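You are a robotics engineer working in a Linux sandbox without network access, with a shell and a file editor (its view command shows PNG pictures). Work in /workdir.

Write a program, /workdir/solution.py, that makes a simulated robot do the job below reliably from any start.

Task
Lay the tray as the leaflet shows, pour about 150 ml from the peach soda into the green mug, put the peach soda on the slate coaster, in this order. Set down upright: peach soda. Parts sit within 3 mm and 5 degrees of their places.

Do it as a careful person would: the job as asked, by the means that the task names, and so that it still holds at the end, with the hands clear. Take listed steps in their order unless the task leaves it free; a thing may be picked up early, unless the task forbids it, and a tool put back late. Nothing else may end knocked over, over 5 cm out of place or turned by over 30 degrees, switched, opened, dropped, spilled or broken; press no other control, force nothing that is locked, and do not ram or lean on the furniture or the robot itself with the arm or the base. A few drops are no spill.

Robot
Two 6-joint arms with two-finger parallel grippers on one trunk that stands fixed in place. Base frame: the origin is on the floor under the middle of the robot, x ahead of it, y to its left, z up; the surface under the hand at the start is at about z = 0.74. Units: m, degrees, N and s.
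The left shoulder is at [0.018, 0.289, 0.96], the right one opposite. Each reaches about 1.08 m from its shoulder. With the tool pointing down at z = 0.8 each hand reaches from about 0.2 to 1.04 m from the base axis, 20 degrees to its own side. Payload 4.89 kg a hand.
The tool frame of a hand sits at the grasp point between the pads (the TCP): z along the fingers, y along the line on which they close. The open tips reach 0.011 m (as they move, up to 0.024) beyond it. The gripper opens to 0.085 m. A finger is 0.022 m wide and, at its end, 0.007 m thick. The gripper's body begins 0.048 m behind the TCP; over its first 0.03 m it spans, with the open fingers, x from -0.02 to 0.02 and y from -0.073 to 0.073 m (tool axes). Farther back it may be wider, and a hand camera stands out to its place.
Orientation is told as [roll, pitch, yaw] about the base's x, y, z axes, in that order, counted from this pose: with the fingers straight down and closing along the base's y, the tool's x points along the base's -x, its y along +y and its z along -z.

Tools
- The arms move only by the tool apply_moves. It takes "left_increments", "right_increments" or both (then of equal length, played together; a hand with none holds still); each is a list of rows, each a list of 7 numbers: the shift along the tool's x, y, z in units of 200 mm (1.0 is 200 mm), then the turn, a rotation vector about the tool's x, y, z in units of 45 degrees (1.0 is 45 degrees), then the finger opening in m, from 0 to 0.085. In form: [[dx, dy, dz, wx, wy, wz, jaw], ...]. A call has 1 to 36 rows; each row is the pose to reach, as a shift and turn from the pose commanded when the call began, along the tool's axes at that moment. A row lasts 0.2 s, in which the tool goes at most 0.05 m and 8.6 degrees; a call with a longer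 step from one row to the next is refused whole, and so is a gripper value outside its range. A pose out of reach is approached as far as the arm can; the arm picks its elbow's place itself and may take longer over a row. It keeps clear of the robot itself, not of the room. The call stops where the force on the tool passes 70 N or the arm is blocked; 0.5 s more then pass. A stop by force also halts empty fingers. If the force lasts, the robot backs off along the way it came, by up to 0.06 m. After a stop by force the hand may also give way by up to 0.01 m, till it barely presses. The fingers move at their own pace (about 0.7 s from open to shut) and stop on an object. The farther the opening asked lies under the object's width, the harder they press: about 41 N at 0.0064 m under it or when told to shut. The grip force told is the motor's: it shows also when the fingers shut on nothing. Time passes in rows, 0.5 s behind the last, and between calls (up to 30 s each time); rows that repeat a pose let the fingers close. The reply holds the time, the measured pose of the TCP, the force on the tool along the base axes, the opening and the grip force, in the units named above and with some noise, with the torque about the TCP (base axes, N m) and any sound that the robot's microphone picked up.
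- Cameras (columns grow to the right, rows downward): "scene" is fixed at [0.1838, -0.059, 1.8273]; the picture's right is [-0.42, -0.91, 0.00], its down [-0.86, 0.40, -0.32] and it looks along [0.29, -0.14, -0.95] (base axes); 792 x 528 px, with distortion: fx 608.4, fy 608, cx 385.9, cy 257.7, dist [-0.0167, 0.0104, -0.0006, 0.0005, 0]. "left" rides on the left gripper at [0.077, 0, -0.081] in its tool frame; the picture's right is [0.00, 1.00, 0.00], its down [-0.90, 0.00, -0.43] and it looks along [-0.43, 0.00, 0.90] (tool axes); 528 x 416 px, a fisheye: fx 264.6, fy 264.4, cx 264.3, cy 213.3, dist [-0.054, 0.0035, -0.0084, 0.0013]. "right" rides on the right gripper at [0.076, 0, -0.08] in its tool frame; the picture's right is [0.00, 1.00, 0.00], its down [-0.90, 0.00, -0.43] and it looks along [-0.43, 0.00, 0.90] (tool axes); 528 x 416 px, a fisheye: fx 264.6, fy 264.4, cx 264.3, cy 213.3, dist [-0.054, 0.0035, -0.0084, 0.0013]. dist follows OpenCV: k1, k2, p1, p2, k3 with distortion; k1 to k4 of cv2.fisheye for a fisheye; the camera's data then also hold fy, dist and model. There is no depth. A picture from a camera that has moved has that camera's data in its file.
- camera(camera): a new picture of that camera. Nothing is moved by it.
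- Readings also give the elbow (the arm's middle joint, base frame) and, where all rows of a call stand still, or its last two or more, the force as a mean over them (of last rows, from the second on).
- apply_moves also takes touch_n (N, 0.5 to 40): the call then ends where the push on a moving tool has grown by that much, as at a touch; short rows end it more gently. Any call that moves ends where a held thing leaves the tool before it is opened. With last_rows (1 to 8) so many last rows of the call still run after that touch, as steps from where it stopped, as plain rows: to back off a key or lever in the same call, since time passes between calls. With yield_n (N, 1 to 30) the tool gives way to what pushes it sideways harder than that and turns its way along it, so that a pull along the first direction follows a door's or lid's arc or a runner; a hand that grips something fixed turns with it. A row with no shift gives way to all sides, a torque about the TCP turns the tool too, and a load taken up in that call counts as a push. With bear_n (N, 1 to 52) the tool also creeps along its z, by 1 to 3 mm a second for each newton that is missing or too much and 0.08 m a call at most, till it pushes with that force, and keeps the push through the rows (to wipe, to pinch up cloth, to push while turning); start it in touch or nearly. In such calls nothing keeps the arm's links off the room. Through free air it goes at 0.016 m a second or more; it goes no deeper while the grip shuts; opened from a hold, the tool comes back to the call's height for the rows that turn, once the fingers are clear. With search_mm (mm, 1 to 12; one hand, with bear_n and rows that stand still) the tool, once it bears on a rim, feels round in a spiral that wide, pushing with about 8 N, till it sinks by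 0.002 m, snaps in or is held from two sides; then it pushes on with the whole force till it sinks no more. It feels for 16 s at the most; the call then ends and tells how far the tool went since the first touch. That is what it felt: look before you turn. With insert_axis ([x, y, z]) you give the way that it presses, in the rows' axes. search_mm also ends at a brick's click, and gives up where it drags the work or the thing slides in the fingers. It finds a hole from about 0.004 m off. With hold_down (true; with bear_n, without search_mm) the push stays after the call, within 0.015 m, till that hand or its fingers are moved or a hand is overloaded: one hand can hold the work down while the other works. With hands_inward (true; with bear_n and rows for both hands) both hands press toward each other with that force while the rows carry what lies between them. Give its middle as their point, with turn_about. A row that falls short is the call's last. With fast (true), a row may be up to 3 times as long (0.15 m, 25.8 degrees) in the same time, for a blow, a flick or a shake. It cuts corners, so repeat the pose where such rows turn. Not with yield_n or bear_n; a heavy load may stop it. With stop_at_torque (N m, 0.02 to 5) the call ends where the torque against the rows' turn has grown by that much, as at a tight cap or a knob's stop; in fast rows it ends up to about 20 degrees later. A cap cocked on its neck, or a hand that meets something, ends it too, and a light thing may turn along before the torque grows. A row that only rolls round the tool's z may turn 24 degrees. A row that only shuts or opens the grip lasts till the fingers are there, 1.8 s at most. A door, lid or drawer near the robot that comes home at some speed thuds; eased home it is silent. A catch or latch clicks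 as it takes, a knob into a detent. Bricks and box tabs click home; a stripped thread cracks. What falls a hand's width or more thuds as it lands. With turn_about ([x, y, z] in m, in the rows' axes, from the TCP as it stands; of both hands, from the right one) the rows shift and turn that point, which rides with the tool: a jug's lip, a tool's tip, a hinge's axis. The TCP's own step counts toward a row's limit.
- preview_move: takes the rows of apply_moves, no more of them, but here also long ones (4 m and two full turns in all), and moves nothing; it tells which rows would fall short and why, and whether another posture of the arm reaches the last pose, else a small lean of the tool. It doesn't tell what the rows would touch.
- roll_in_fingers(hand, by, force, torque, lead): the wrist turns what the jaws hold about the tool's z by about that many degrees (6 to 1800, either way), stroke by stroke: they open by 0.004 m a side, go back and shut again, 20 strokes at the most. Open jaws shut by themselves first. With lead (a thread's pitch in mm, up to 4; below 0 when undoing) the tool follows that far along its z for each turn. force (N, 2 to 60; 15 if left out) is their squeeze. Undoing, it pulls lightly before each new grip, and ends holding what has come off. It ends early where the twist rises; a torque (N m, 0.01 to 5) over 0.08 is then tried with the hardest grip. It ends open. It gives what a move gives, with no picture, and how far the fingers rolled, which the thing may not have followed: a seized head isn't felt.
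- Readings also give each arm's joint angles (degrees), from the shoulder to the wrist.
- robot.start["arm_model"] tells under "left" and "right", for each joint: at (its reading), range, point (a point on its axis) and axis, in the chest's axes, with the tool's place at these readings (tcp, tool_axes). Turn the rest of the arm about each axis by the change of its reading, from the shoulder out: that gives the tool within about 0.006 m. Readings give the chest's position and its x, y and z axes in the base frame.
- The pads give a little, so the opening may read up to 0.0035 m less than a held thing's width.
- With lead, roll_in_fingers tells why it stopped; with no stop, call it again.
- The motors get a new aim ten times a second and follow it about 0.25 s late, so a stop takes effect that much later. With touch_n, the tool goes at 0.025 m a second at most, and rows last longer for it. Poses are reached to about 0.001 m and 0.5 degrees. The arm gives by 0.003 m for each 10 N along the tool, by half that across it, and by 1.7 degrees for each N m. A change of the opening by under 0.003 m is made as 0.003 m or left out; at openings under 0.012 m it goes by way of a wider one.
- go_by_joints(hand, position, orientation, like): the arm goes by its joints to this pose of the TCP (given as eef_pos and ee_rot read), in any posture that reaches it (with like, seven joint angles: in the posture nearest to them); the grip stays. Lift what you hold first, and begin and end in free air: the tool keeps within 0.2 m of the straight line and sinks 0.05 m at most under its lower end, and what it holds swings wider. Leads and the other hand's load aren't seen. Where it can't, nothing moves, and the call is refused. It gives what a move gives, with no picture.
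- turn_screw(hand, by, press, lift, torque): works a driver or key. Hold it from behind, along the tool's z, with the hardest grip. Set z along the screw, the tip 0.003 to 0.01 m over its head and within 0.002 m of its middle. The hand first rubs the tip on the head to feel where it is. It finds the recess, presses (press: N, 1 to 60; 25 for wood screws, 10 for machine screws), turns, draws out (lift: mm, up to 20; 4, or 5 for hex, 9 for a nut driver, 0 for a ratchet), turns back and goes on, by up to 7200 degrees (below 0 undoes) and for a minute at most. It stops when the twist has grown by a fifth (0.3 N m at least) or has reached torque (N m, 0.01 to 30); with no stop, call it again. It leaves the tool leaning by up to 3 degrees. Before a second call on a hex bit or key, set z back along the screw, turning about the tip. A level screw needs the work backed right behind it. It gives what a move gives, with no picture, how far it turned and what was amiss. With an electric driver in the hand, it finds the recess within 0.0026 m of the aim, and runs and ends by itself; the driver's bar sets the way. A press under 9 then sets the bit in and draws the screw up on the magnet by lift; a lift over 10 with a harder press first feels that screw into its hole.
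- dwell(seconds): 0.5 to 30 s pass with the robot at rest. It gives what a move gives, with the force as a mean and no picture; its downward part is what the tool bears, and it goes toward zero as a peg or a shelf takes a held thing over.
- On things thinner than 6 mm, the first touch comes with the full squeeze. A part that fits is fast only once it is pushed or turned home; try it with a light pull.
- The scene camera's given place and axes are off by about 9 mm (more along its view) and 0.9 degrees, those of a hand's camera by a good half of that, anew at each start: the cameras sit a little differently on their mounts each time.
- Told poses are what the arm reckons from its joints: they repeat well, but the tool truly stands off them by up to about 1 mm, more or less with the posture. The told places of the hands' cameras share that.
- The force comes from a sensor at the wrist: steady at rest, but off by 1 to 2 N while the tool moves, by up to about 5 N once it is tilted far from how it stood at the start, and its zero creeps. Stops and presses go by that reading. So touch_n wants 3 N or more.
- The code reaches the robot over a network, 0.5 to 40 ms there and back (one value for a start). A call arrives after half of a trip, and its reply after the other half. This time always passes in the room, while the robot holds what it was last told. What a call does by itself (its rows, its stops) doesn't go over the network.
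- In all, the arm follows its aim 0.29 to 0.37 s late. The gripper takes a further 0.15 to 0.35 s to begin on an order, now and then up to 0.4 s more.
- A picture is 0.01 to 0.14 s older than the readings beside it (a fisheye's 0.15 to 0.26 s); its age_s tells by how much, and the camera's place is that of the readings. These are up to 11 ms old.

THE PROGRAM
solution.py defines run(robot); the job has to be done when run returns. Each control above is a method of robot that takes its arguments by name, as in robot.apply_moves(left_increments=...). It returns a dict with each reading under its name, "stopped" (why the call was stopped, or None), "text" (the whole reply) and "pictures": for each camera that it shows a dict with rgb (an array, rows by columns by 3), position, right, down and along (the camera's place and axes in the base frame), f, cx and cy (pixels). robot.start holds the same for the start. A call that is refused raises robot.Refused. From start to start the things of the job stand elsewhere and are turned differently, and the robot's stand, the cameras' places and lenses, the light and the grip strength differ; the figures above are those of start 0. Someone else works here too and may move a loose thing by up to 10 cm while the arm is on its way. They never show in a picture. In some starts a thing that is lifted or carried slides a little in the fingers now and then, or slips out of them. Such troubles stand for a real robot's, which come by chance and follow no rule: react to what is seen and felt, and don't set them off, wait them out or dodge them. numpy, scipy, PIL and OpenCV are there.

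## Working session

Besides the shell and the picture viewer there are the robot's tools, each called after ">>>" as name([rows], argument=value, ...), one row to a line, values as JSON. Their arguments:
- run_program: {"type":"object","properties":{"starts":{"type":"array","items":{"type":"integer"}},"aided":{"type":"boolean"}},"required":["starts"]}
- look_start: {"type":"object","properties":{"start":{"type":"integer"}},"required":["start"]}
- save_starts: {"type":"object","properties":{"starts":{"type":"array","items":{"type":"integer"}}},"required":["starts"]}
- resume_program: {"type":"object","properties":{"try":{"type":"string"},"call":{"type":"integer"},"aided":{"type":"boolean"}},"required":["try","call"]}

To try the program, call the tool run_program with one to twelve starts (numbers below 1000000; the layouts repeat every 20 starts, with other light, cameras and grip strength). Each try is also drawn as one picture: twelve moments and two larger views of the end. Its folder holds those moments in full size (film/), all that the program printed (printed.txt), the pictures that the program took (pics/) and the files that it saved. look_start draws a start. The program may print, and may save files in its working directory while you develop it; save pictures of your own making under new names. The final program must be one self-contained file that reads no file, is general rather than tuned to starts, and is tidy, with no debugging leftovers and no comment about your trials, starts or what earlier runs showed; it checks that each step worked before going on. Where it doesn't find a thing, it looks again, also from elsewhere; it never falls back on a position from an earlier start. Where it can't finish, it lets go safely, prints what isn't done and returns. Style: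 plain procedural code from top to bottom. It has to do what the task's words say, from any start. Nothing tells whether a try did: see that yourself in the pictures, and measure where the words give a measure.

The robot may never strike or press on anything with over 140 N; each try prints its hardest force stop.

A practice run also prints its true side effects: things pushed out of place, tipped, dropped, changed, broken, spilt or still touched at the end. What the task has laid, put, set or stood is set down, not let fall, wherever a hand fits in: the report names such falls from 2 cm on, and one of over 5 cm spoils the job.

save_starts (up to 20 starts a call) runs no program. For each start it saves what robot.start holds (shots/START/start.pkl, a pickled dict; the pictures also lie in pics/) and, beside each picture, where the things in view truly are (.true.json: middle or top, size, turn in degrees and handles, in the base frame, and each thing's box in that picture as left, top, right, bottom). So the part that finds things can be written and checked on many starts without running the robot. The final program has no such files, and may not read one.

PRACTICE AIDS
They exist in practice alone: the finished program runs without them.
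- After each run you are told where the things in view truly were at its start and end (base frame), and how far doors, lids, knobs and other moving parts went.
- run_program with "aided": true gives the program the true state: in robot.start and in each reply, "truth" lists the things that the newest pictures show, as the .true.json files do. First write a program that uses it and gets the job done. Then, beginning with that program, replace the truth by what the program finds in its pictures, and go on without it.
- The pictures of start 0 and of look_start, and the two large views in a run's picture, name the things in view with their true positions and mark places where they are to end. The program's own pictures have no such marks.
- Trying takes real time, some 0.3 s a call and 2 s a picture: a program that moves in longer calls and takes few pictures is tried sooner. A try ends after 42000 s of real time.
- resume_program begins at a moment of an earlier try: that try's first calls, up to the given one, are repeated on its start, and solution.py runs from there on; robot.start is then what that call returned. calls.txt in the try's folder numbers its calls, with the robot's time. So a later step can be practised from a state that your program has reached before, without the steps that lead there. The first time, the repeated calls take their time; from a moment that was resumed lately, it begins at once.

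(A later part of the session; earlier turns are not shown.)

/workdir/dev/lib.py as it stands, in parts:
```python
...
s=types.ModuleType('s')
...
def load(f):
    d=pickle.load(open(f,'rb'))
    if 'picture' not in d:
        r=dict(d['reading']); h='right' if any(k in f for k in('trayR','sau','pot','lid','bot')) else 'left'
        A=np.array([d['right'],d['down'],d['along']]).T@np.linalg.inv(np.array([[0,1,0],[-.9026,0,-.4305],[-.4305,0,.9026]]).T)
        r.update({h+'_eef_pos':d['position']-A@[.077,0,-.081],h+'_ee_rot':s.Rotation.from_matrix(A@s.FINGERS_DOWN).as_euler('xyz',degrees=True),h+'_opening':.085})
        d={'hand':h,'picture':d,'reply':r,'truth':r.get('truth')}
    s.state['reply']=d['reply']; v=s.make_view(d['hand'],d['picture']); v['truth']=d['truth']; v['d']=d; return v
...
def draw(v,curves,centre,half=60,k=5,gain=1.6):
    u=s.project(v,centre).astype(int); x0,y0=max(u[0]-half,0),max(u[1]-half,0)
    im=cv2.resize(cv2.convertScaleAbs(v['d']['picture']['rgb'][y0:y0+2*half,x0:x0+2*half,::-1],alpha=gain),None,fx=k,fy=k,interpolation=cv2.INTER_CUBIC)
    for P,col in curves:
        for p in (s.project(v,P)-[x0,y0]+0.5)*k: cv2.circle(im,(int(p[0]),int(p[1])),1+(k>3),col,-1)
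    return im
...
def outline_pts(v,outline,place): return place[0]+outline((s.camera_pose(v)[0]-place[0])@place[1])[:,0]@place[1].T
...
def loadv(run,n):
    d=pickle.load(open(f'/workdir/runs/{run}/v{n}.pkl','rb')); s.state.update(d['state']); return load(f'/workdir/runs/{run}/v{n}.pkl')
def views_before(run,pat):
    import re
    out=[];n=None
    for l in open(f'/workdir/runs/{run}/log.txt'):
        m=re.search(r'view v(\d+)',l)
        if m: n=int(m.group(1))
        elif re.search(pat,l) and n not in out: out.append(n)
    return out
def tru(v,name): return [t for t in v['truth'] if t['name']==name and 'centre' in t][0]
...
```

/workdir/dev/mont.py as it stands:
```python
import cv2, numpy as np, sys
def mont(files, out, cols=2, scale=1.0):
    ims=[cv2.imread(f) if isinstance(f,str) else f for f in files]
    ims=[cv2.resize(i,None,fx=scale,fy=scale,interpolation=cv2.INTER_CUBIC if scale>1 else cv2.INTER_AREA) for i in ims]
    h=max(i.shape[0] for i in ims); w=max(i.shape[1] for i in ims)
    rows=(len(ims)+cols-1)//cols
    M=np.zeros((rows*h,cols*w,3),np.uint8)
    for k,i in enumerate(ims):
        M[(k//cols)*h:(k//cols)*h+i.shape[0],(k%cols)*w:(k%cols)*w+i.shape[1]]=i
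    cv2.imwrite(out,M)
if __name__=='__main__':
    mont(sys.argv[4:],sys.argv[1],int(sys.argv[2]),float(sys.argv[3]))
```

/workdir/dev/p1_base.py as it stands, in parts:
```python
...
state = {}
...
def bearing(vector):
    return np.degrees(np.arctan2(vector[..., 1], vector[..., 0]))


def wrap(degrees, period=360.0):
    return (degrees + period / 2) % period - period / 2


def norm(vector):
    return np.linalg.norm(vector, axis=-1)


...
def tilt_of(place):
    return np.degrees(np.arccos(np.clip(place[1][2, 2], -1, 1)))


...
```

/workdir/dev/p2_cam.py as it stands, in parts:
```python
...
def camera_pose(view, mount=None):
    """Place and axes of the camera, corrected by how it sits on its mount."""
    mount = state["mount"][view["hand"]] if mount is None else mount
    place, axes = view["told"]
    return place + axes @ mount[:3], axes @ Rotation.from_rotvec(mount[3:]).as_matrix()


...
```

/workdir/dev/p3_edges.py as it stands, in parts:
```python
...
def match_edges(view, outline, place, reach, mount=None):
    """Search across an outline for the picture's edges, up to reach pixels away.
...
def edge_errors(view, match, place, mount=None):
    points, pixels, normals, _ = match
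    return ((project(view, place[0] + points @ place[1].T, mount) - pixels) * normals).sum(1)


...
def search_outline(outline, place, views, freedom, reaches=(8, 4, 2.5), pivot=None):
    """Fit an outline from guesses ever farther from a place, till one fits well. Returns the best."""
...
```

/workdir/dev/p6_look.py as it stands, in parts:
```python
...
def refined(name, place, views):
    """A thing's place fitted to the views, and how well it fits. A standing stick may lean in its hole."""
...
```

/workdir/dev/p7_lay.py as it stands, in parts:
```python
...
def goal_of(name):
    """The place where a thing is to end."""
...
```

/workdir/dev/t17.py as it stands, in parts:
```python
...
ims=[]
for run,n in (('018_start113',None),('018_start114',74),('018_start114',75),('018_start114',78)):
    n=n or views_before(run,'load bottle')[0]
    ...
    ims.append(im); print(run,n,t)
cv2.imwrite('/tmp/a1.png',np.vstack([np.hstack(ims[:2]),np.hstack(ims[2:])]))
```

>>> run_program(starts=[200,201,202,203,204,205,206,207,208,209])

```text
start 200: the program ran to its end; ended at 434 s after 271 calls; force stops 0; side effects: none; picture: runs/019_start200/film.png
truly, at the start (base frame, m): cork saucer middle [0.383, -0.147, 0.748], turned 12.0 degrees; cork saucer middle [0.43, -0.349, 0.748], turned -68.0 degrees; green mug middle [0.414, 0.201, 0.784], turned 110.0 degrees; lime slice middle [0.415, 0.323, 0.78], turned 10.0 degrees; olive pot middle [0.54, -0.302, 0.765], turned 19.0 degrees; olive pot lid middle [0.404, -0.49, 0.756], turned 7.0 degrees; steel straw middle [0.547, 0.196, 0.826], turned -102.0 degrees; stirrer middle [0.567, 0.294, 0.816], turned -102.0 degrees; olive pick middle [0.557, 0.245, 0.792], turned -102.0 degrees; peach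 soda middle [0.587, -0.585, 0.847], turned -112.0 degrees; slate coaster top [0.573, -0.442, 0.748], turned 87.0 degrees; straw block middle [0.557, 0.245, 0.758], turned -102.0 degrees; slate coaster middle [0.573, -0.442, 0.744], turned 87.0 degrees; garnish dish middle [0.45, 0.329, 0.76], turned -80.0 degrees; drinks tray middle [0.54, -0.05, 0.76], turned -90.0 degrees
truly, at the end (base frame, m): cork saucer middle [0.523, 0.022, 0.757], turned 27.0 degrees; cork saucer middle [0.523, -0.121, 0.757], turned -23.0 degrees; green mug middle [0.523, 0.04, 0.797], turned 90.0 degrees; lime slice middle [0.558, 0.023, 0.841], turned 0.0 degrees; olive pot middle [0.524, -0.122, 0.778], turned 33.0 degrees; olive pot lid middle [0.524, -0.121, 0.811], turned 67.0 degrees; steel straw middle [0.601, 0.08, 0.835], turned -121.0 degrees; stirrer middle [0.601, -0.051, 0.825], turned 165.0 degrees; olive pick middle [0.6, -0.18, 0.801], turned -135.0 degrees; peach soda middle [0.572, -0.441, 0.855], turned -109.0 degrees; slate coaster top [0.573, -0.442, 0.748], turned 87.0 degrees; bottle cap middle [0.478, -0.564, 0.748], turned 154.0 degrees
About 150 ml are in the mug.
The tray is laid, the soda is poured and the bottle stands on the coaster.

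start 201: the program ran to its end; ended at 509 s after 314 calls; force stops 0; side effects: none; picture: runs/019_start201/film.png
truly, at the start (base frame, m): cork saucer middle [0.432, 0.07, 0.748], turned -115.0 degrees; cork saucer middle [0.701, -0.287, 0.748], turned -147.0 degrees; green mug middle [0.544, 0.219, 0.784], turned 95.0 degrees; lime slice middle [0.612, 0.369, 0.78], turned -2.0 degrees; olive pot middle [0.464, -0.138, 0.765], turned 138.0 degrees; olive pot lid middle [0.565, -0.297, 0.756], turned -97.0 degrees; steel straw middle [0.667, 0.171, 0.826], turned -110.0 degrees; stirrer middle [0.7, 0.265, 0.816], turned -110.0 degrees; olive pick middle [0.683, 0.218, 0.792], turned -110.0 degrees; peach soda middle [0.536, -0.417, 0.847], turned -114.0 degrees; slate coaster top [0.71, -0.457, 0.748], turned -108.0 degrees; straw block middle [0.683, 0.218, 0.758], turned -110.0 degrees; garnish dish middle [0.647, 0.368, 0.76], turned -92.0 degrees
truly, at the end (base frame, m): cork saucer middle [0.623, 0.021, 0.757], turned -113.0 degrees; cork saucer middle [0.623, -0.123, 0.757], turned -112.0 degrees; green mug middle [0.622, 0.038, 0.797], turned 90.0 degrees; lime slice middle [0.656, 0.021, 0.841], turned 0.0 degrees; olive pot middle [0.622, -0.123, 0.778], turned 156.0 degrees; olive pot lid middle [0.622, -0.124, 0.811], turned -63.0 degrees; steel straw middle [0.701, 0.079, 0.835], turned -121.0 degrees; stirrer middle [0.701, -0.051, 0.825], turned 165.0 degrees; olive pick middle [0.7, -0.181, 0.801], turned -135.0 degrees; peach soda middle [0.712, -0.457, 0.855], turned -91.0 degrees; slate coaster top [0.71, -0.457, 0.748], turned -108.0 degrees; bottle cap middle [0.485, -0.534, 0.748], turned -159.0 degrees
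The mug slipped out of the fingers.
About 145 ml are in the mug.
The tray is laid, the soda is poured and the bottle stands on the coaster.

start 202: the program ran to its end; ended at 186 s after 83 calls; force stops 0; side effects: none; picture: runs/019_start202/film.png
truly, at the start (base frame, m): cork saucer middle [0.46, 0.135, 0.748], turned -133.0 degrees; cork saucer middle [0.611, -0.229, 0.748], turned -87.0 degrees; green mug middle [0.658, 0.374, 0.784], turned 87.0 degrees; lime slice middle [0.477, 0.399, 0.78], turned 19.0 degrees; olive pot middle [0.481, -0.15, 0.765], turned 143.0 degrees; olive pot lid middle [0.822, -0.209, 0.756], turned 114.0 degrees; steel straw middle [0.776, 0.261, 0.826], turned -89.0 degrees; stirrer middle [0.774, 0.361, 0.816], turned -89.0 degrees; olive pick middle [0.775, 0.311, 0.792], turned -89.0 degrees; peach soda middle [0.643, -0.406, 0.847], turned -75.0 degrees; slate coaster top [0.76, -0.332, 0.748], turned -89.0 degrees; garnish dish middle [0.511, 0.411, 0.76], turned -71.0 degrees; straw block middle [0.775, 0.311, 0.758], turned -89.0 degrees
truly, at the end (base frame, m): cork saucer middle [0.623, 0.121, 0.757], turned -148.0 degrees; cork saucer middle [0.623, -0.022, 0.757], turned -72.0 degrees; green mug middle [0.711, 0.273, 0.788], turned 30.0 degrees; lime slice middle [0.477, 0.399, 0.78], turned 19.0 degrees; olive pot middle [0.481, -0.15, 0.765], turned 143.0 degrees; olive pot lid middle [0.822, -0.209, 0.756], turned 114.0 degrees; steel straw middle [0.778, 0.261, 0.826], turned -88.0 degrees; stirrer middle [0.774, 0.361, 0.816], turned -87.0 degrees; olive pick middle [0.776, 0.311, 0.792], turned -88.0 degrees; peach soda middle [0.643, -0.406, 0.847], turned -75.0 degrees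; slate coaster top [0.76, -0.332, 0.748], turned -89.0 degrees
The mug slipped out of the fingers.
Stopped, as the mug was not found. Not done: lay the mug, lay the pot, lay the lime, lay the lid, lay the straw, lay the stirrer, lay the pick, check the tray, pour the soda, put the bottle on the coaster, the last check.

start 203: the program ran to its end; ended at 467 s after 282 calls; force stops 0; side effects: none; picture: runs/019_start203/film.png
truly, at the start (base frame, m): cork saucer middle [0.661, 0.379, 0.748], turned 157.0 degrees; cork saucer middle [0.558, -0.194, 0.748], turned 91.0 degrees; green mug middle [0.849, 0.557, 0.784], turned 51.0 degrees; lime slice middle [0.495, 0.41, 0.78], turned -14.0 degrees; olive pot middle [0.657, -0.127, 0.765], turned 159.0 degrees; olive pot lid middle [0.823, -0.182, 0.756], turned -144.0 degrees; steel straw middle [0.793, 0.339, 0.826], turned -105.0 degrees; stirrer middle [0.819, 0.435, 0.816], turned -105.0 degrees; olive pick middle [0.806, 0.387, 0.792], turned -105.0 degrees; peach soda middle [0.561, -0.349, 0.847], turned -162.0 degrees; slate coaster top [0.679, -0.312, 0.748], turned 6.0 degrees; garnish dish middle [0.53, 0.402, 0.76], turned -104.0 degrees; drinks tray middle [0.69, 0.1, 0.76], turned -90.0 degrees
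truly, at the end (base frame, m): cork saucer middle [0.673, 0.172, 0.757], turned 112.0 degrees; cork saucer middle [0.673, 0.028, 0.757], turned 75.0 degrees; green mug middle [0.673, 0.188, 0.797], turned 91.0 degrees; lime slice middle [0.707, 0.171, 0.841], turned 0.0 degrees; olive pot middle [0.674, 0.028, 0.778], turned -156.0 degrees; olive pot lid middle [0.674, 0.029, 0.811], turned -114.0 degrees; steel straw middle [0.751, 0.229, 0.835], turned -106.0 degrees; stirrer middle [0.751, 0.099, 0.825], turned -180.0 degrees; olive pick middle [0.751, -0.03, 0.801], turned -135.0 degrees; peach soda middle [0.68, -0.311, 0.855], turned -133.0 degrees; slate coaster top [0.679, -0.312, 0.748], turned 6.0 degrees; short slat middle [0.495, -0.94, 0.765], turned -90.0 degrees
About 153 ml are in the mug.
The tray is laid, the soda is poured and the bottle stands on the coaster.

start 204: the program ran to its end; ended at 468 s after 277 calls; force stops 0; side effects: none; picture: runs/019_start204/film.png
truly, at the start (base frame, m): cork saucer middle [0.651, 0.282, 0.748], turned 110.0 degrees; cork saucer middle [0.529, -0.314, 0.748], turned 32.0 degrees; green mug middle [0.935, 0.351, 0.784], turned -82.0 degrees; lime slice middle [0.554, 0.397, 0.78], turned 19.0 degrees; olive pot middle [0.543, -0.125, 0.765], turned 15.0 degrees; olive pot lid middle [0.684, -0.283, 0.756], turned -4.0 degrees; steel straw middle [0.826, 0.214, 0.826], turned -70.0 degrees; stirrer middle [0.792, 0.308, 0.816], turned -70.0 degrees; olive pick middle [0.809, 0.261, 0.792], turned -70.0 degrees; peach soda middle [0.739, -0.404, 0.847], turned 81.0 degrees; slate coaster top [0.83, -0.286, 0.748], turned -93.0 degrees; garnish dish middle [0.588, 0.409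, 0.76], turned -71.0 degrees
truly, at the end (base frame, m): cork saucer middle [0.673, 0.072, 0.757], turned 95.0 degrees; cork saucer middle [0.672, -0.072, 0.757], turned 30.0 degrees; green mug middle [0.672, 0.089, 0.797], turned 90.0 degrees; lime slice middle [0.707, 0.072, 0.841], turned 0.0 degrees; olive pot middle [0.672, -0.072, 0.778], turned 45.0 degrees; olive pot lid middle [0.672, -0.072, 0.811], turned 34.0 degrees; steel straw middle [0.75, 0.13, 0.835], turned -74.0 degrees; stirrer middle [0.751, 0.0, 0.825], turned -44.0 degrees; olive pick middle [0.751, -0.13, 0.801], turned -105.0 degrees; peach soda middle [0.83, -0.286, 0.855], turned 98.0 degrees; slate coaster top [0.83, -0.286, 0.748], turned -93.0 degrees
About 143 ml are in the mug.
The tray is laid, the soda is poured and the bottle stands on the coaster.

start 205: the program ran to its end; ended at 464 s after 283 calls; force stops 0; side effects: none; picture: runs/019_start205/film.png
truly, at the start (base frame, m): cork saucer middle [0.457, 0.241, 0.748], turned -81.0 degrees; cork saucer middle [0.467, -0.018, 0.748], turned 11.0 degrees; green mug middle [0.578, 0.371, 0.784], turned -101.0 degrees; lime slice middle [0.427, 0.485, 0.78], turned -2.0 degrees; olive pot middle [0.755, -0.272, 0.765], turned 15.0 degrees; olive pot lid middle [0.776, -0.112, 0.756], turned 0.0 degrees; steel straw middle [0.698, 0.351, 0.826], turned -101.0 degrees; stirrer middle [0.718, 0.449, 0.816], turned -101.0 degrees; olive pick middle [0.708, 0.4, 0.792], turned -101.0 degrees; peach soda middle [0.5, -0.282, 0.847], turned -150.0 degrees; slate coaster top [0.628, -0.239, 0.748], turned 7.0 degrees; straw block middle [0.708, 0.4, 0.758], turned -101.0 degrees
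truly, at the end (base frame, m): cork saucer middle [0.623, 0.172, 0.757], turned -96.0 degrees; cork saucer middle [0.623, 0.027, 0.757], turned 10.0 degrees; green mug middle [0.623, 0.191, 0.797], turned 90.0 degrees; lime slice middle [0.657, 0.173, 0.841], turned 0.0 degrees; olive pot middle [0.623, 0.028, 0.778], turned 41.0 degrees; olive pot lid middle [0.623, 0.027, 0.811], turned 11.0 degrees; steel straw middle [0.701, 0.23, 0.835], turned -90.0 degrees; stirrer middle [0.701, 0.1, 0.825], turned 179.0 degrees; olive pick middle [0.7, -0.03, 0.801], turned -121.0 degrees; peach soda middle [0.628, -0.239, 0.855], turned 135.0 degrees; slate coaster top [0.628, -0.239, 0.748], turned 7.0 degrees; short slat middle [0.445, -0.94, 0.765], turned -90.0 degrees; garnish dish middle [0.463, 0.483, 0.76], turned -92.0 degrees; short slat middle [0.505, -0.94, 0.765], turned -90.0 degrees
About 158 ml are in the mug.
The tray is laid, the soda is poured and the bottle stands on the coaster.

start 206: the program ran to its end; ended at 419 s after 280 calls; force stops 0; side effects: none; picture: runs/019_start206/film.png
truly, at the start (base frame, m): cork saucer middle [0.533, 0.384, 0.748], turned -84.0 degrees; cork saucer middle [0.506, -0.097, 0.748], turned -86.0 degrees; green mug middle [0.644, 0.397, 0.784], turned 79.0 degrees; lime slice middle [0.523, 0.56, 0.78], turned 10.0 degrees; olive pot middle [0.538, 0.101, 0.765], turned -59.0 degrees; olive pot lid middle [0.845, -0.1, 0.756], turned 136.0 degrees; steel straw middle [0.776, 0.425, 0.826], turned -71.0 degrees; stirrer middle [0.744, 0.52, 0.816], turned -71.0 degrees; olive pick middle [0.76, 0.472, 0.792], turned -71.0 degrees; peach soda middle [0.539, -0.298, 0.847], turned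 42.0 degrees; slate coaster top [0.701, -0.203, 0.748], turned 20.0 degrees; garnish dish middle [0.558, 0.567, 0.76], turned -80.0 degrees
truly, at the end (base frame, m): cork saucer middle [0.673, 0.222, 0.757], turned -99.0 degrees; cork saucer middle [0.673, 0.078, 0.757], turned -70.0 degrees; green mug middle [0.674, 0.239, 0.797], turned 91.0 degrees; lime slice middle [0.708, 0.221, 0.841], turned 0.0 degrees; olive pot middle [0.673, 0.078, 0.778], turned -74.0 degrees; olive pot lid middle [0.673, 0.078, 0.811], turned 164.0 degrees; steel straw middle [0.751, 0.279, 0.835], turned -60.0 degrees; stirrer middle [0.75, 0.149, 0.825], turned 180.0 degrees; olive pick middle [0.751, 0.02, 0.801], turned -105.0 degrees; peach soda middle [0.703, -0.202, 0.855], turned 69.0 degrees; slate coaster top [0.701, -0.203, 0.748], turned 20.0 degrees; short slat middle [0.495, -0.89, 0.765], turned -90.0 degrees; garnish dish middle [0.558, 0.567, 0.76], turned -80.0 degrees; short slat middle [0.555, -0.89, 0.765], turned -90.0 degrees
About 148 ml are in the mug.
The tray is laid, the soda is poured and the bottle stands on the coaster.

start 207: the program ran to its end; ended at 640 s after 373 calls; force stops 0; side effects: none; picture: runs/019_start207/film.png
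truly, at the start (base frame, m): cork saucer middle [0.379, 0.067, 0.748], turned -130.0 degrees; cork saucer middle [0.376, -0.352, 0.748], turned 126.0 degrees; green mug middle [0.537, 0.301, 0.784], turned -119.0 degrees; lime slice middle [0.335, 0.265, 0.78], turned 2.0 degrees; olive pot middle [0.369, -0.125, 0.765], turned -107.0 degrees; olive pot lid middle [0.491, -0.319, 0.756], turned 74.0 degrees; steel straw middle [0.64, 0.19, 0.826], turned -90.0 degrees; stirrer middle [0.64, 0.29, 0.816], turned -90.0 degrees; olive pick middle [0.64, 0.24, 0.792], turned -90.0 degrees; peach soda middle [0.446, -0.522, 0.847], turned -134.0 degrees; slate coaster top [0.68, -0.432, 0.748], turned -95.0 degrees; drinks tray middle [0.54, -0.05, 0.76], turned -90.0 degrees
truly, at the end (base frame, m): cork saucer middle [0.523, 0.022, 0.757], turned -145.0 degrees; cork saucer middle [0.523, -0.123, 0.757], turned -44.0 degrees; green mug middle [0.524, 0.04, 0.797], turned 91.0 degrees; lime slice middle [0.559, 0.023, 0.841], turned 0.0 degrees; olive pot middle [0.523, -0.122, 0.778], turned -106.0 degrees; olive pot lid middle [0.523, -0.121, 0.811], turned 125.0 degrees; steel straw middle [0.6, 0.08, 0.835], turned -90.0 degrees; stirrer middle [0.601, -0.05, 0.825], turned 165.0 degrees; olive pick middle [0.601, -0.18, 0.801], turned -121.0 degrees; peach soda middle [0.679, -0.431, 0.855], turned 155.0 degrees; slate coaster top [0.68, -0.432, 0.748], turned -95.0 degrees; bottle cap middle [0.452, -0.62, 0.748], turned 166.0 degrees
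The lid slipped out of the fingers.
The lid slipped out of the fingers.
About 151 ml are in the mug.
The tray is laid, the soda is poured and the bottle stands on the coaster.

start 208: the program ran to its end; ended at 440 s after 291 calls; force stops 0; side effects: none; picture: runs/019_start208/film.png
truly, at the start (base frame, m): cork saucer middle [0.661, 0.484, 0.748], turned -9.0 degrees; cork saucer middle [0.366, -0.151, 0.748], turned 125.0 degrees; green mug middle [0.37, 0.212, 0.784], turned 105.0 degrees; lime slice middle [0.415, 0.339, 0.78], turned 29.0 degrees; olive pot middle [0.609, -0.183, 0.765], turned 120.0 degrees; olive pot lid middle [0.653, -0.342, 0.756], turned 175.0 degrees; steel straw middle [0.604, 0.27, 0.826], turned -62.0 degrees; stirrer middle [0.556, 0.358, 0.816], turned -62.0 degrees; olive pick middle [0.58, 0.314, 0.792], turned -62.0 degrees; peach soda middle [0.377, -0.294, 0.847], turned 45.0 degrees; slate coaster top [0.522, -0.358, 0.748], turned 83.0 degrees; straw block middle [0.58, 0.314, 0.758], turned -62.0 degrees; drinks tray middle [0.54, 0.05, 0.76], turned -90.0 degrees; garnish dish middle [0.446, 0.357, 0.76], turned -61.0 degrees; slate coaster middle [0.522, -0.358, 0.744], turned 83.0 degrees
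truly, at the end (base frame, m): cork saucer middle [0.523, 0.123, 0.757], turned -53.0 degrees; cork saucer middle [0.523, -0.023, 0.757], turned 128.0 degrees; green mug middle [0.524, 0.14, 0.797], turned 91.0 degrees; lime slice middle [0.558, 0.123, 0.841], turned 0.0 degrees; olive pot middle [0.524, -0.02, 0.778], turned 146.0 degrees; olive pot lid middle [0.523, -0.021, 0.815], turned -132.0 degrees; steel straw middle [0.601, 0.18, 0.835], turned -75.0 degrees; stirrer middle [0.6, 0.05, 0.825], turned -45.0 degrees; olive pick middle [0.601, -0.08, 0.801], turned -90.0 degrees; peach soda middle [0.523, -0.357, 0.855], turned -24.0 degrees; slate coaster top [0.522, -0.358, 0.748], turned 83.0 degrees; short slat middle [0.345, -0.99, 0.765], turned -90.0 degrees; short slat middle [0.405, -0.99, 0.765], turned -90.0 degrees; bottle cap middle [0.359, -0.418, 0.748], turned 164.0 degrees
About 149 ml are in the mug.
The tray is laid, the soda is poured and the bottle stands on the coaster.

start 209: the program ran to its end; ended at 445 s after 291 calls; force stops 0; side effects: none; picture: runs/019_start209/film.png
truly, at the start (base frame, m): cork saucer middle [0.648, 0.286, 0.748], turned -101.0 degrees; cork saucer middle [0.698, -0.229, 0.748], turned 125.0 degrees; green mug middle [0.75, 0.432, 0.784], turned 105.0 degrees; lime slice middle [0.534, 0.463, 0.78], turned 17.0 degrees; olive pot middle [0.557, -0.014, 0.765], turned -97.0 degrees; olive pot lid middle [0.909, -0.202, 0.756], turned -121.0 degrees; steel straw middle [0.847, 0.257, 0.826], turned -101.0 degrees; stirrer middle [0.867, 0.355, 0.816], turned -101.0 degrees; olive pick middle [0.857, 0.306, 0.792], turned -101.0 degrees; peach soda middle [0.653, -0.349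, 0.847], turned -41.0 degrees; slate coaster top [0.887, -0.338, 0.748], turned -79.0 degrees
truly, at the end (base frame, m): cork saucer middle [0.723, 0.122, 0.757], turned -86.0 degrees; cork saucer middle [0.724, -0.022, 0.757], turned 140.0 degrees; green mug middle [0.724, 0.14, 0.797], turned 90.0 degrees; lime slice middle [0.758, 0.123, 0.841], turned 0.0 degrees; olive pot middle [0.724, -0.023, 0.778], turned -98.0 degrees; olive pot lid middle [0.724, -0.022, 0.811], turned -129.0 degrees; steel straw middle [0.801, 0.18, 0.835], turned -120.0 degrees; stirrer middle [0.801, 0.05, 0.825], turned 179.0 degrees; olive pick middle [0.8, -0.081, 0.802], turned -135.0 degrees; peach soda middle [0.886, -0.335, 0.855], turned -38.0 degrees; slate coaster top [0.887, -0.338, 0.748], turned -79.0 degrees
About 150 ml are in the mug.
The tray is laid, the soda is poured and the bottle stands on the coaster.
```

```bash
cd /workdir/dev; ls ../runs/019_start208 ../runs/019_start208/pics | head -20; ls ../runs/019_start208/pics | wc -l; sed -n 1,5p ../runs/019_start208/calls.txt; cat ../runs/019_start208/pics/$(ls ../runs/019_start208/pics | grep json | sed -n 10p); ls ../runs/019_start202/pics | grep png | tr '\n' ' '; sed -n 50,83p ../runs/019_start202/calls.txt
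```

```text
../runs/019_start208:
calls.txt
film
film.png
pics
printed.txt
solution.py

../runs/019_start208/pics:
000_left.json
000_left.png
000_right.json
000_right.png
000_scene.json
000_scene.png
002_left.json
002_left.png
005_right.json
005_right.png
007_left.json
216
1 2.8 s apply_moves
2 2.8 s camera
3 5.6 s apply_moves
4 5.6 s camera
5 10.1 s apply_moves
{"position": [0.4229, 0.0211, 1.0821], "right": [0.0013, 1.0, 0.0037], "down": [0.901, -0.0028, 0.4338], "along": [0.4338, 0.0027, -0.901], "f": 264.6, "cx": 264.3, "cy": 213.3, "fy": 264.4, "dist": [-0.054, 0.0035, -0.0084, 0.0013], "model": "fisheye", "age_s": 0.211}000_left.png 000_right.png 000_scene.png 002_left.png 005_right.png 007_left.png 010_left.png 012_left.png 016_right.png 019_right.png 021_right.png 024_right.png 026_right.png 034_right.png 040_right.png 045_left.png 047_left.png 055_left.png 061_left.png 064_left.png 066_left.png 075_left.png 077_left.png 081_right.png 085_left.png 089_right.png 093_left.png 097_right.png 101_left.png 105_right.png 50 102.7 s camera
51 104.2 s apply_moves
52 104.2 s camera
53 107.2 s apply_moves
54 108.2 s apply_moves
55 110.6 s apply_moves
56 112.0 s apply_moves
57 113.5 s apply_moves
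58 117.8 s apply_moves
59 117.8 s camera
60 121.4 s apply_moves
61 121.4 s camera
62 124.6 s apply_moves
63 127.7 s apply_moves
64 127.7 s camera
65 130.7 s apply_moves
66 135.4 s apply_moves
67 135.4 s camera
68 140.1 s apply_moves
69 144.8 s apply_moves
70 144.9 s camera
71 149.3 s apply_moves
72 153.4 s apply_moves
73 153.4 s camera
74 157.5 s apply_moves
75 161.6 s apply_moves
76 161.7 s camera
77 165.3 s apply_moves
78 170.4 s apply_moves
79 170.4 s camera
80 175.4 s apply_moves
81 180.5 s apply_moves
82 180.5 s camera
83 185.7 s apply_moves
```

View /workdir/runs/019_start202/film.png

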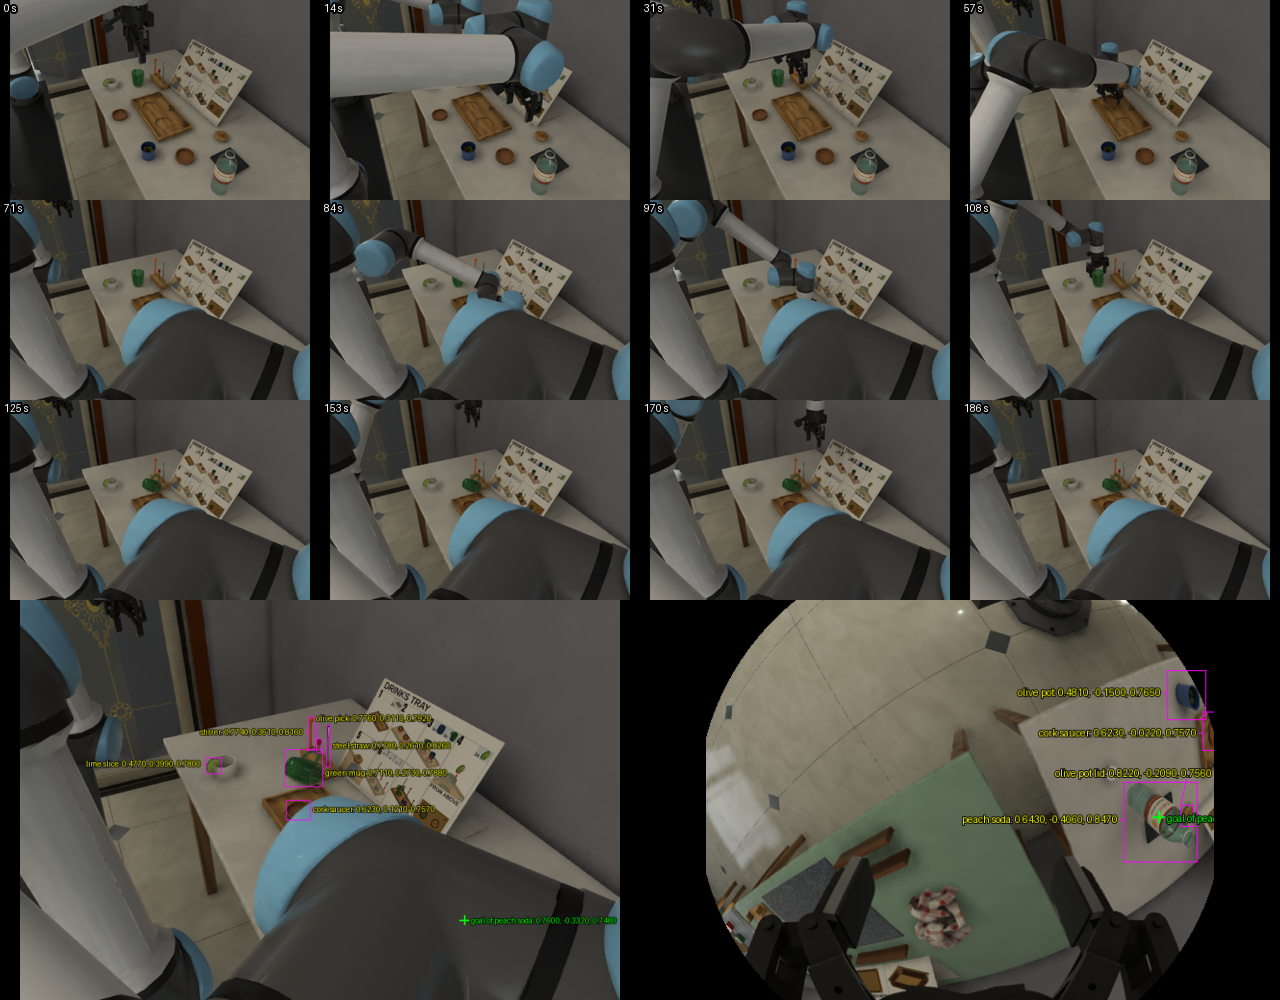

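```bash
cd /workdir/dev; cat > pics.py <<'EOF'
# pics.py RUN x y z radius [half] : crops of a point from the pictures of an unhooked run taken within radius of it
import sys,glob,json,cv2,numpy as np
from mont import mont
run=sys.argv[1]; P=np.array(sys.argv[2:5],float); R=float(sys.argv[5]); half=int(sys.argv[6]) if len(sys.argv)>6 else 70; ims=[]
for f in sorted(glob.glob(f'/workdir/runs/{run}/pics/*t.json')):
    c=json.load(open(f)); d=P-c['position']
    if np.linalg.norm(d)>R: continue
    l=np.array([c['right'],c['down'],c['along']])@d; a=np.arctan2(np.hypot(*l[:2]),l[2])
    if a>.9: continue
    u=(np.array([c['cx'],c['cy']])+c['f']*l[:2]/np.hypot(*l[:2])*a*(1+c['dist'][0]*a*a)).astype(int)
    im=cv2.copyMakeBorder(cv2.imread(f[:-4]+'png'),200,200,200,200,0)[u[1]+200-half:u[1]+200+half,u[0]+200-half:u[0]+200+half]
    im=cv2.convertScaleAbs(cv2.resize(im,(300,300),interpolation=cv2.INTER_CUBIC),alpha=1.5); cv2.putText(im,f.split('/')[-1][:-5],(3,15),0,.5,(255,255,255),1); ims.append(im)
mont(ims[:15],'/tmp/a1.png',5); print(len(ims))
EOF
python3 pics.py 019_start208 0.523 -0.021 0.811 0.27 80; cp /tmp/a1.png /tmp/a2.png; python3 pics.py 019_start202 0.711 0.273 0.788 0.47 90
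```

```text
42
15
```

View /tmp/a2.png

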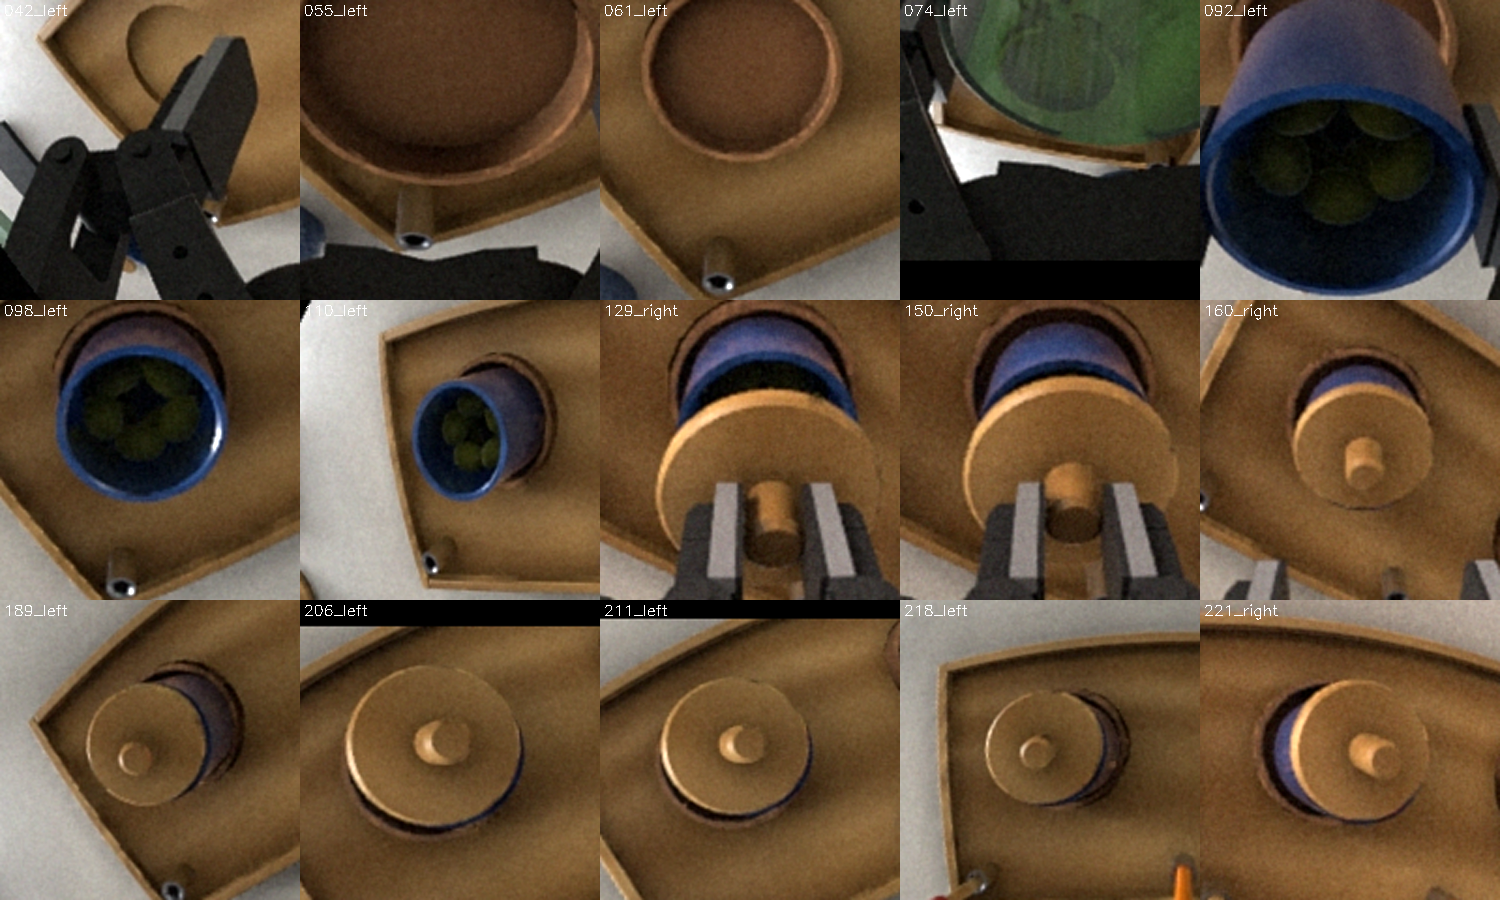

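View /tmp/a1.png

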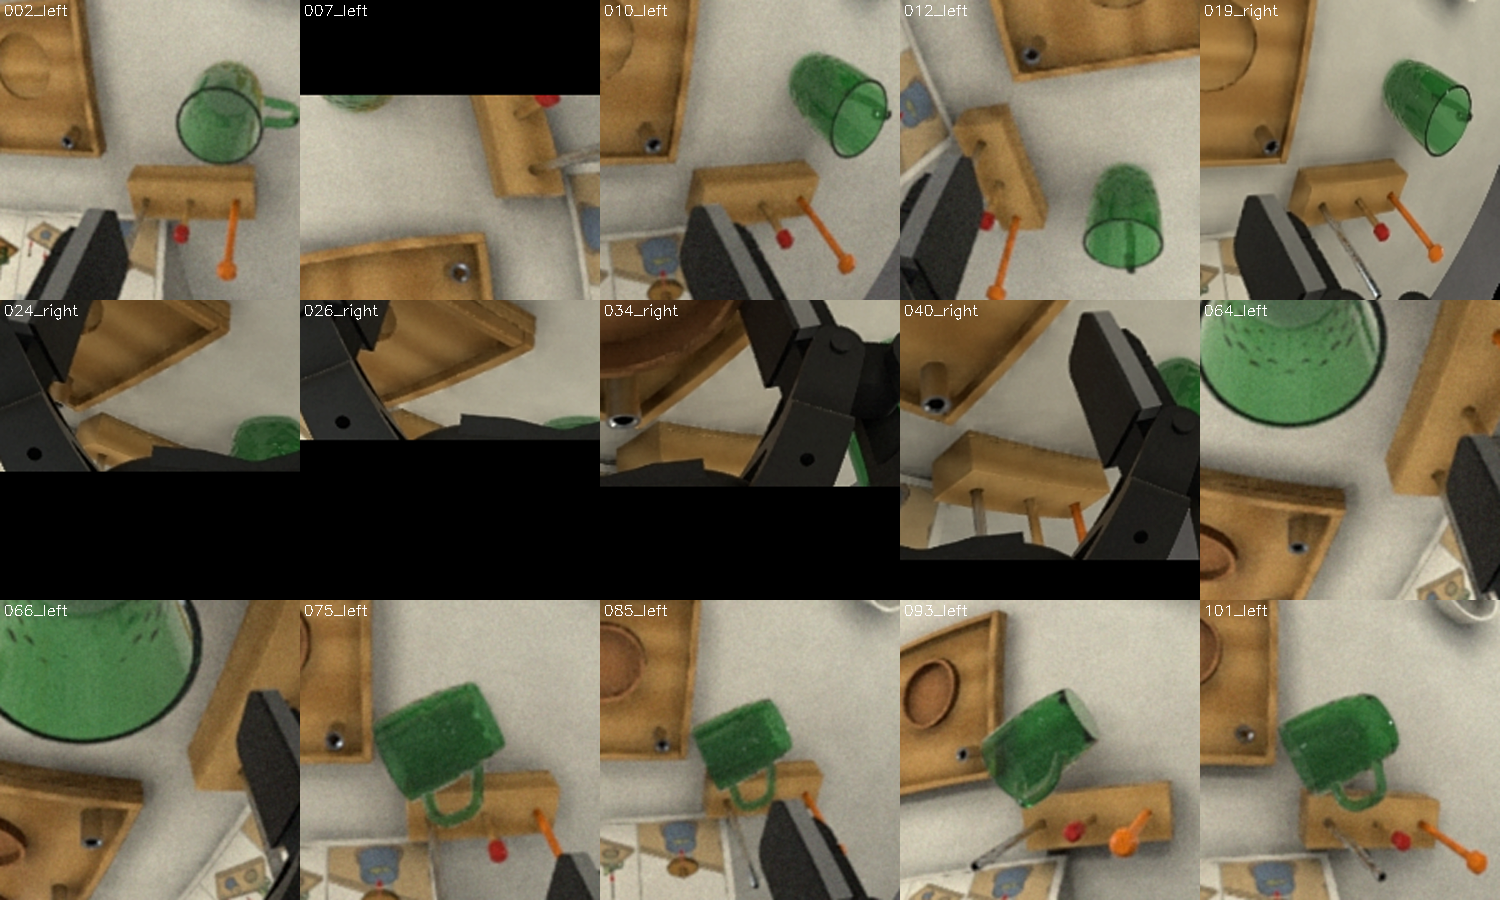

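```bash
cd /workdir/dev; cat > t20.py <<'EOF'
import glob,re,collections,sys
D=collections.defaultdict(list)
for f in sorted(glob.glob('../runs/'+sys.argv[1]+'/log.txt')):
    n=None;lean=0
    for l in open(f):
        m=re.search(r'plan .*, (-?\d+), \d+\)',l)
        if m: lean=int(m.group(1))
        m=re.search(r'load (?:left |right )?(\w+) q.*ttilt (\d+)',l)
        if m: n=m.group(1); c=-1; tt=int(m.group(2))
        elif n and ' move ' in l: c+=1
        elif n and 'lower' in l:
            z=float(re.search(r'\[([^\]]*)\]',l).group(1).split()[2])
            if abs(lean)<35 or n=='bottle': D[n].append((c,z,tt,f[8:-8].replace('_start',':')+('F' if 'failed' in l else '')))
            n=None
for k,v in D.items(): print(k,len(v),[x for x in v if x[0]>1 or x[1]>1.5 or x[2]>2])
EOF
python3 t20.py '01[35678]*'; cat > t21.py <<'EOF'
from lib import *
for d in sorted(glob.glob('../runs/'+sys.argv[1])):
    run=d.split('/')[-1]; line=''
    for n in views_before(run,'SITS.* lid'):
        v=loadv(run,n); t=tru(v,'olive pot lid'); pl=s.goal_of('lid')
        p0,q0=s.refined('lid',pl,[v])
        p,q=s.search_outline(s.lid_outline,pl,[v],np.diag([.002,.002,.002,.12,.12,0]),(8,4,2.5),pl[0]+.01*s.UP)
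        line+=f" | q {q0:.2f}>{q:.2f} tilt {s.tilt_of(p):.1f}/{t['tilt']} z {(p[0][2]-pl[0][2])*1000:.1f}"
    print(run[-3:],line)
EOF
OMP_NUM_THREADS=1 python3 t21.py '01[678]*'
```

```text
saucer 89 [(2, 4.9, 0, '013:52F'), (2, 4.5, 2, '013:52F'), (2, 3.1, 4, '013:52F'), (1, 2.7, 5, '013:52'), (2, 0.8, 0, '013:53'), (2, -0.1, 0, '013:55'), (6, 1.9, 0, '016:69'), (7, 0.9, 5, '016:76'), (5, 0.4, 0, '017:109')]
mug 46 [(1, 1.6, 0, '013:50')]
pot 42 []
lime 44 [(1, 2.8, 25, '018:116')]
lid 43 [(8, 4.6, 1, '018:119F'), (5, 4.9, 8, '018:119')]
straw 25 [(12, 0.7, 2, '017:102'), (1, 1.9, 0, '017:103')]
stirrer 25 [(1, 2.5, 0, '013:52'), (1, 2.0, 0, '013:53'), (2, -0.1, 1, '013:54'), (8, 2.2, 2, '017:100'), (8, -0.7, 4, '018:113'), (1, 3.3, 0, '018:119')]
pick 22 [(2, 0.0, 0, '013:49'), (1, 2.9, 0, '016:76')]
bottle 49 [(1, 12.8, 15, '013:51F'), (1, 12.4, 14, '013:51F'), (1, 12.2, 13, '013:51F'), (1, 11.8, 13, '013:51F'), (1, 6.4, 17, '013:57F'), (2, 5.6, 17, '013:57F'), (2, 3.7, 17, '013:57F'), (2, 3.1, 16, '013:57F'), (1, 0.5, 12, '016:74'), (1, 1.3, 3, '017:107'), (1, 1.9, 2, '017:109'), (1, 1.6, 0, '018:112'), (1, 2.7, 1, '018:113'), (8, 27.4, 15, '018:114F'), (8, 27.1, 15, '018:114F'), (8, 26.6, 14, '018:114F'), (8, 26.3, 13, '018:114F'), (1, 0.9, 5, '018:115'), (1, 1.7, 1, '018:119')]
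t69  | q 0.94>0.99 tilt 3.2/0 z -1.9
t70  | q 0.83>0.96 tilt 4.0/0 z -0.7
t71  | q 0.92>0.96 tilt 2.8/0 z -1.0
t72  | q 0.82>0.90 tilt 5.3/0 z -1.1
t73  | q 0.99>0.97 tilt 3.9/0 z -1.3
t74  | q 0.71>0.78 tilt 5.2/0 z -1.2
t75  | q 0.96>1.00 tilt 3.9/0 z -0.6
t76  | q 0.79>0.89 tilt 3.2/0 z -1.0
t77  | q 0.79>0.89 tilt 3.7/0 z -1.3
t88  | q 0.68>0.86 tilt 5.3/0 z 0.0
100  | q 0.94>0.99 tilt 5.4/0 z -2.0
101  | q 0.92>1.00 tilt 4.7/0 z -0.3
102  | q 0.93>0.92 tilt 3.3/0 z -1.5
103  | q 0.88>0.96 tilt 5.0/0 z -1.0
104  | q 0.88>0.90 tilt 2.0/0 z -0.6
105  | q 0.78>0.86 tilt 4.4/0 z -1.6
106  | q 0.69>0.72 tilt 2.0/0 z -0.7
107  | q 0.93>0.92 tilt 3.7/0 z -2.1
108  | q 0.96>0.99 tilt 4.0/0 z -1.1
109  | q 0.97>0.97 tilt 4.1/0 z -2.1
110  | q 0.81>0.93 tilt 5.6/0 z -1.8
111  | q 0.89>0.97 tilt 4.0/0 z -2.7
112  | q 0.85>0.94 tilt 5.0/0 z -0.3
113  | q 0.90>0.90 tilt 4.0/0 z -1.2 | q 0.76>0.94 tilt 5.3/0 z -0.4 | q 0.89>0.94 tilt 4.0/0 z -0.6
114  | q 0.92>0.94 tilt 4.6/0 z -0.9
115  | q 0.96>0.96 tilt 3.6/0 z -1.6
116  | q 0.93>0.97 tilt 1.3/0 z -2.2
117  | q 0.78>0.89 tilt 4.4/0 z -1.2 | q 0.86>0.96 tilt 5.0/0 z -0.5 | q 0.76>0.94 tilt 5.8/0 z -0.9
118  | q 0.97>0.99 tilt 3.8/0 z -1.8
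119  | q 0.81>0.90 tilt 4.1/0 z -1.8 | q 0.92>0.94 tilt 5.1/0 z -0.6 | q 0.51>0.88 tilt 16.6/17 z 0.6 | q 0.46>0.93 tilt 16.5/17 z 1.3 | q 0.47>0.94 tilt 17.1/17 z 1.7
```

```bash
cd /workdir/dev; cat > t22.py <<'EOF'
from lib import *
# residual of the lid's edges by angle from the eye's bearing, with true height and free xy
R={}
for d in sorted(glob.glob('../runs/01[678]*'))[::2]:
    run=d.split('/')[-1]
    sits=views_before(run,'SITS.* lid')
    for n in views_before(run,'(there|load) lid'):
        v=loadv(run,n); t=tru(v,'olive pot lid')
        if t['tilt']>1: continue
        kind='held' if s.state['load'] else 'sits' if n in sits else 'table'
        pl=(np.array(t['centre'])-.016*s.UP,np.eye(3)); pl,q=s.refined('lid',pl,[v])
        m=s.match_edges(v,s.lid_outline,pl,3); e=s.edge_errors(v,m,pl); eye=s.camera_pose(v)[0]-pl[0]
        a=np.abs(s.wrap(s.bearing(m[0])-s.bearing(eye))); mm=-e*s.norm(eye-m[0])/264*1000
        for ai,x in zip(a,mm): R.setdefault((kind,int(ai//15)),[]).append(x)
for kind in('table','sits','held'):
    print(kind,' '.join(f"{k*15}:{np.median(R[kind,k]):.2f}±{np.std(R[kind,k]):.1f}({len(R[kind,k])})" for k in range(12) if (kind,k) in R))
ims=[]
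for run in('018_start110','018_start113','017_start106'):
  for pat in('load lid','SITS.* lid'):
    v=loadv(run,views_before(run,pat)[0]); t=tru(v,'olive pot lid'); pl=(np.array(t['centre'])-.016*s.UP,np.eye(3)); pl,q=s.refined('lid',pl,[v])
    ims.append(draw(v,[(outline_pts(v,s.lid_outline,pl),(255,0,0))],pl[0]+.01*s.UP,*((80,3) if 'load' in pat else (60,4)),gain=1.3))
mont(ims[::2]+ims[1::2],'/tmp/a1.png',3)
EOF
OMP_NUM_THREADS=1 python3 t22.py
```

```text
table 0:-0.79±0.5(195) 15:-0.75±0.5(190) 30:-0.64±0.6(201) 45:-0.41±0.5(202) 60:-0.18±0.5(201) 75:-0.21±0.5(201) 90:-0.31±0.5(201) 105:-0.34±0.5(201) 120:-0.49±0.4(201) 135:-0.57±0.4(201) 150:-0.47±0.3(201) 165:-0.48±0.3(202)
sits 0:-0.67±0.3(90) 15:-0.59±0.3(90) 30:-0.57±0.3(90) 45:-0.22±0.4(90) 60:-0.17±0.3(90) 75:-0.28±0.4(89) 90:-0.39±0.4(90) 105:-0.42±0.4(88) 120:-0.48±0.4(87) 135:-0.66±0.4(88) 150:-0.79±0.4(81) 165:-0.77±0.4(78)
held 0:-0.02±0.2(90) 15:-0.00±0.2(90) 30:-0.00±0.2(90) 45:-0.12±0.2(86) 60:-0.02±0.4(81) 75:-0.09±0.3(82) 90:-0.19±0.5(44) 165:-0.33±0.9(69)
```

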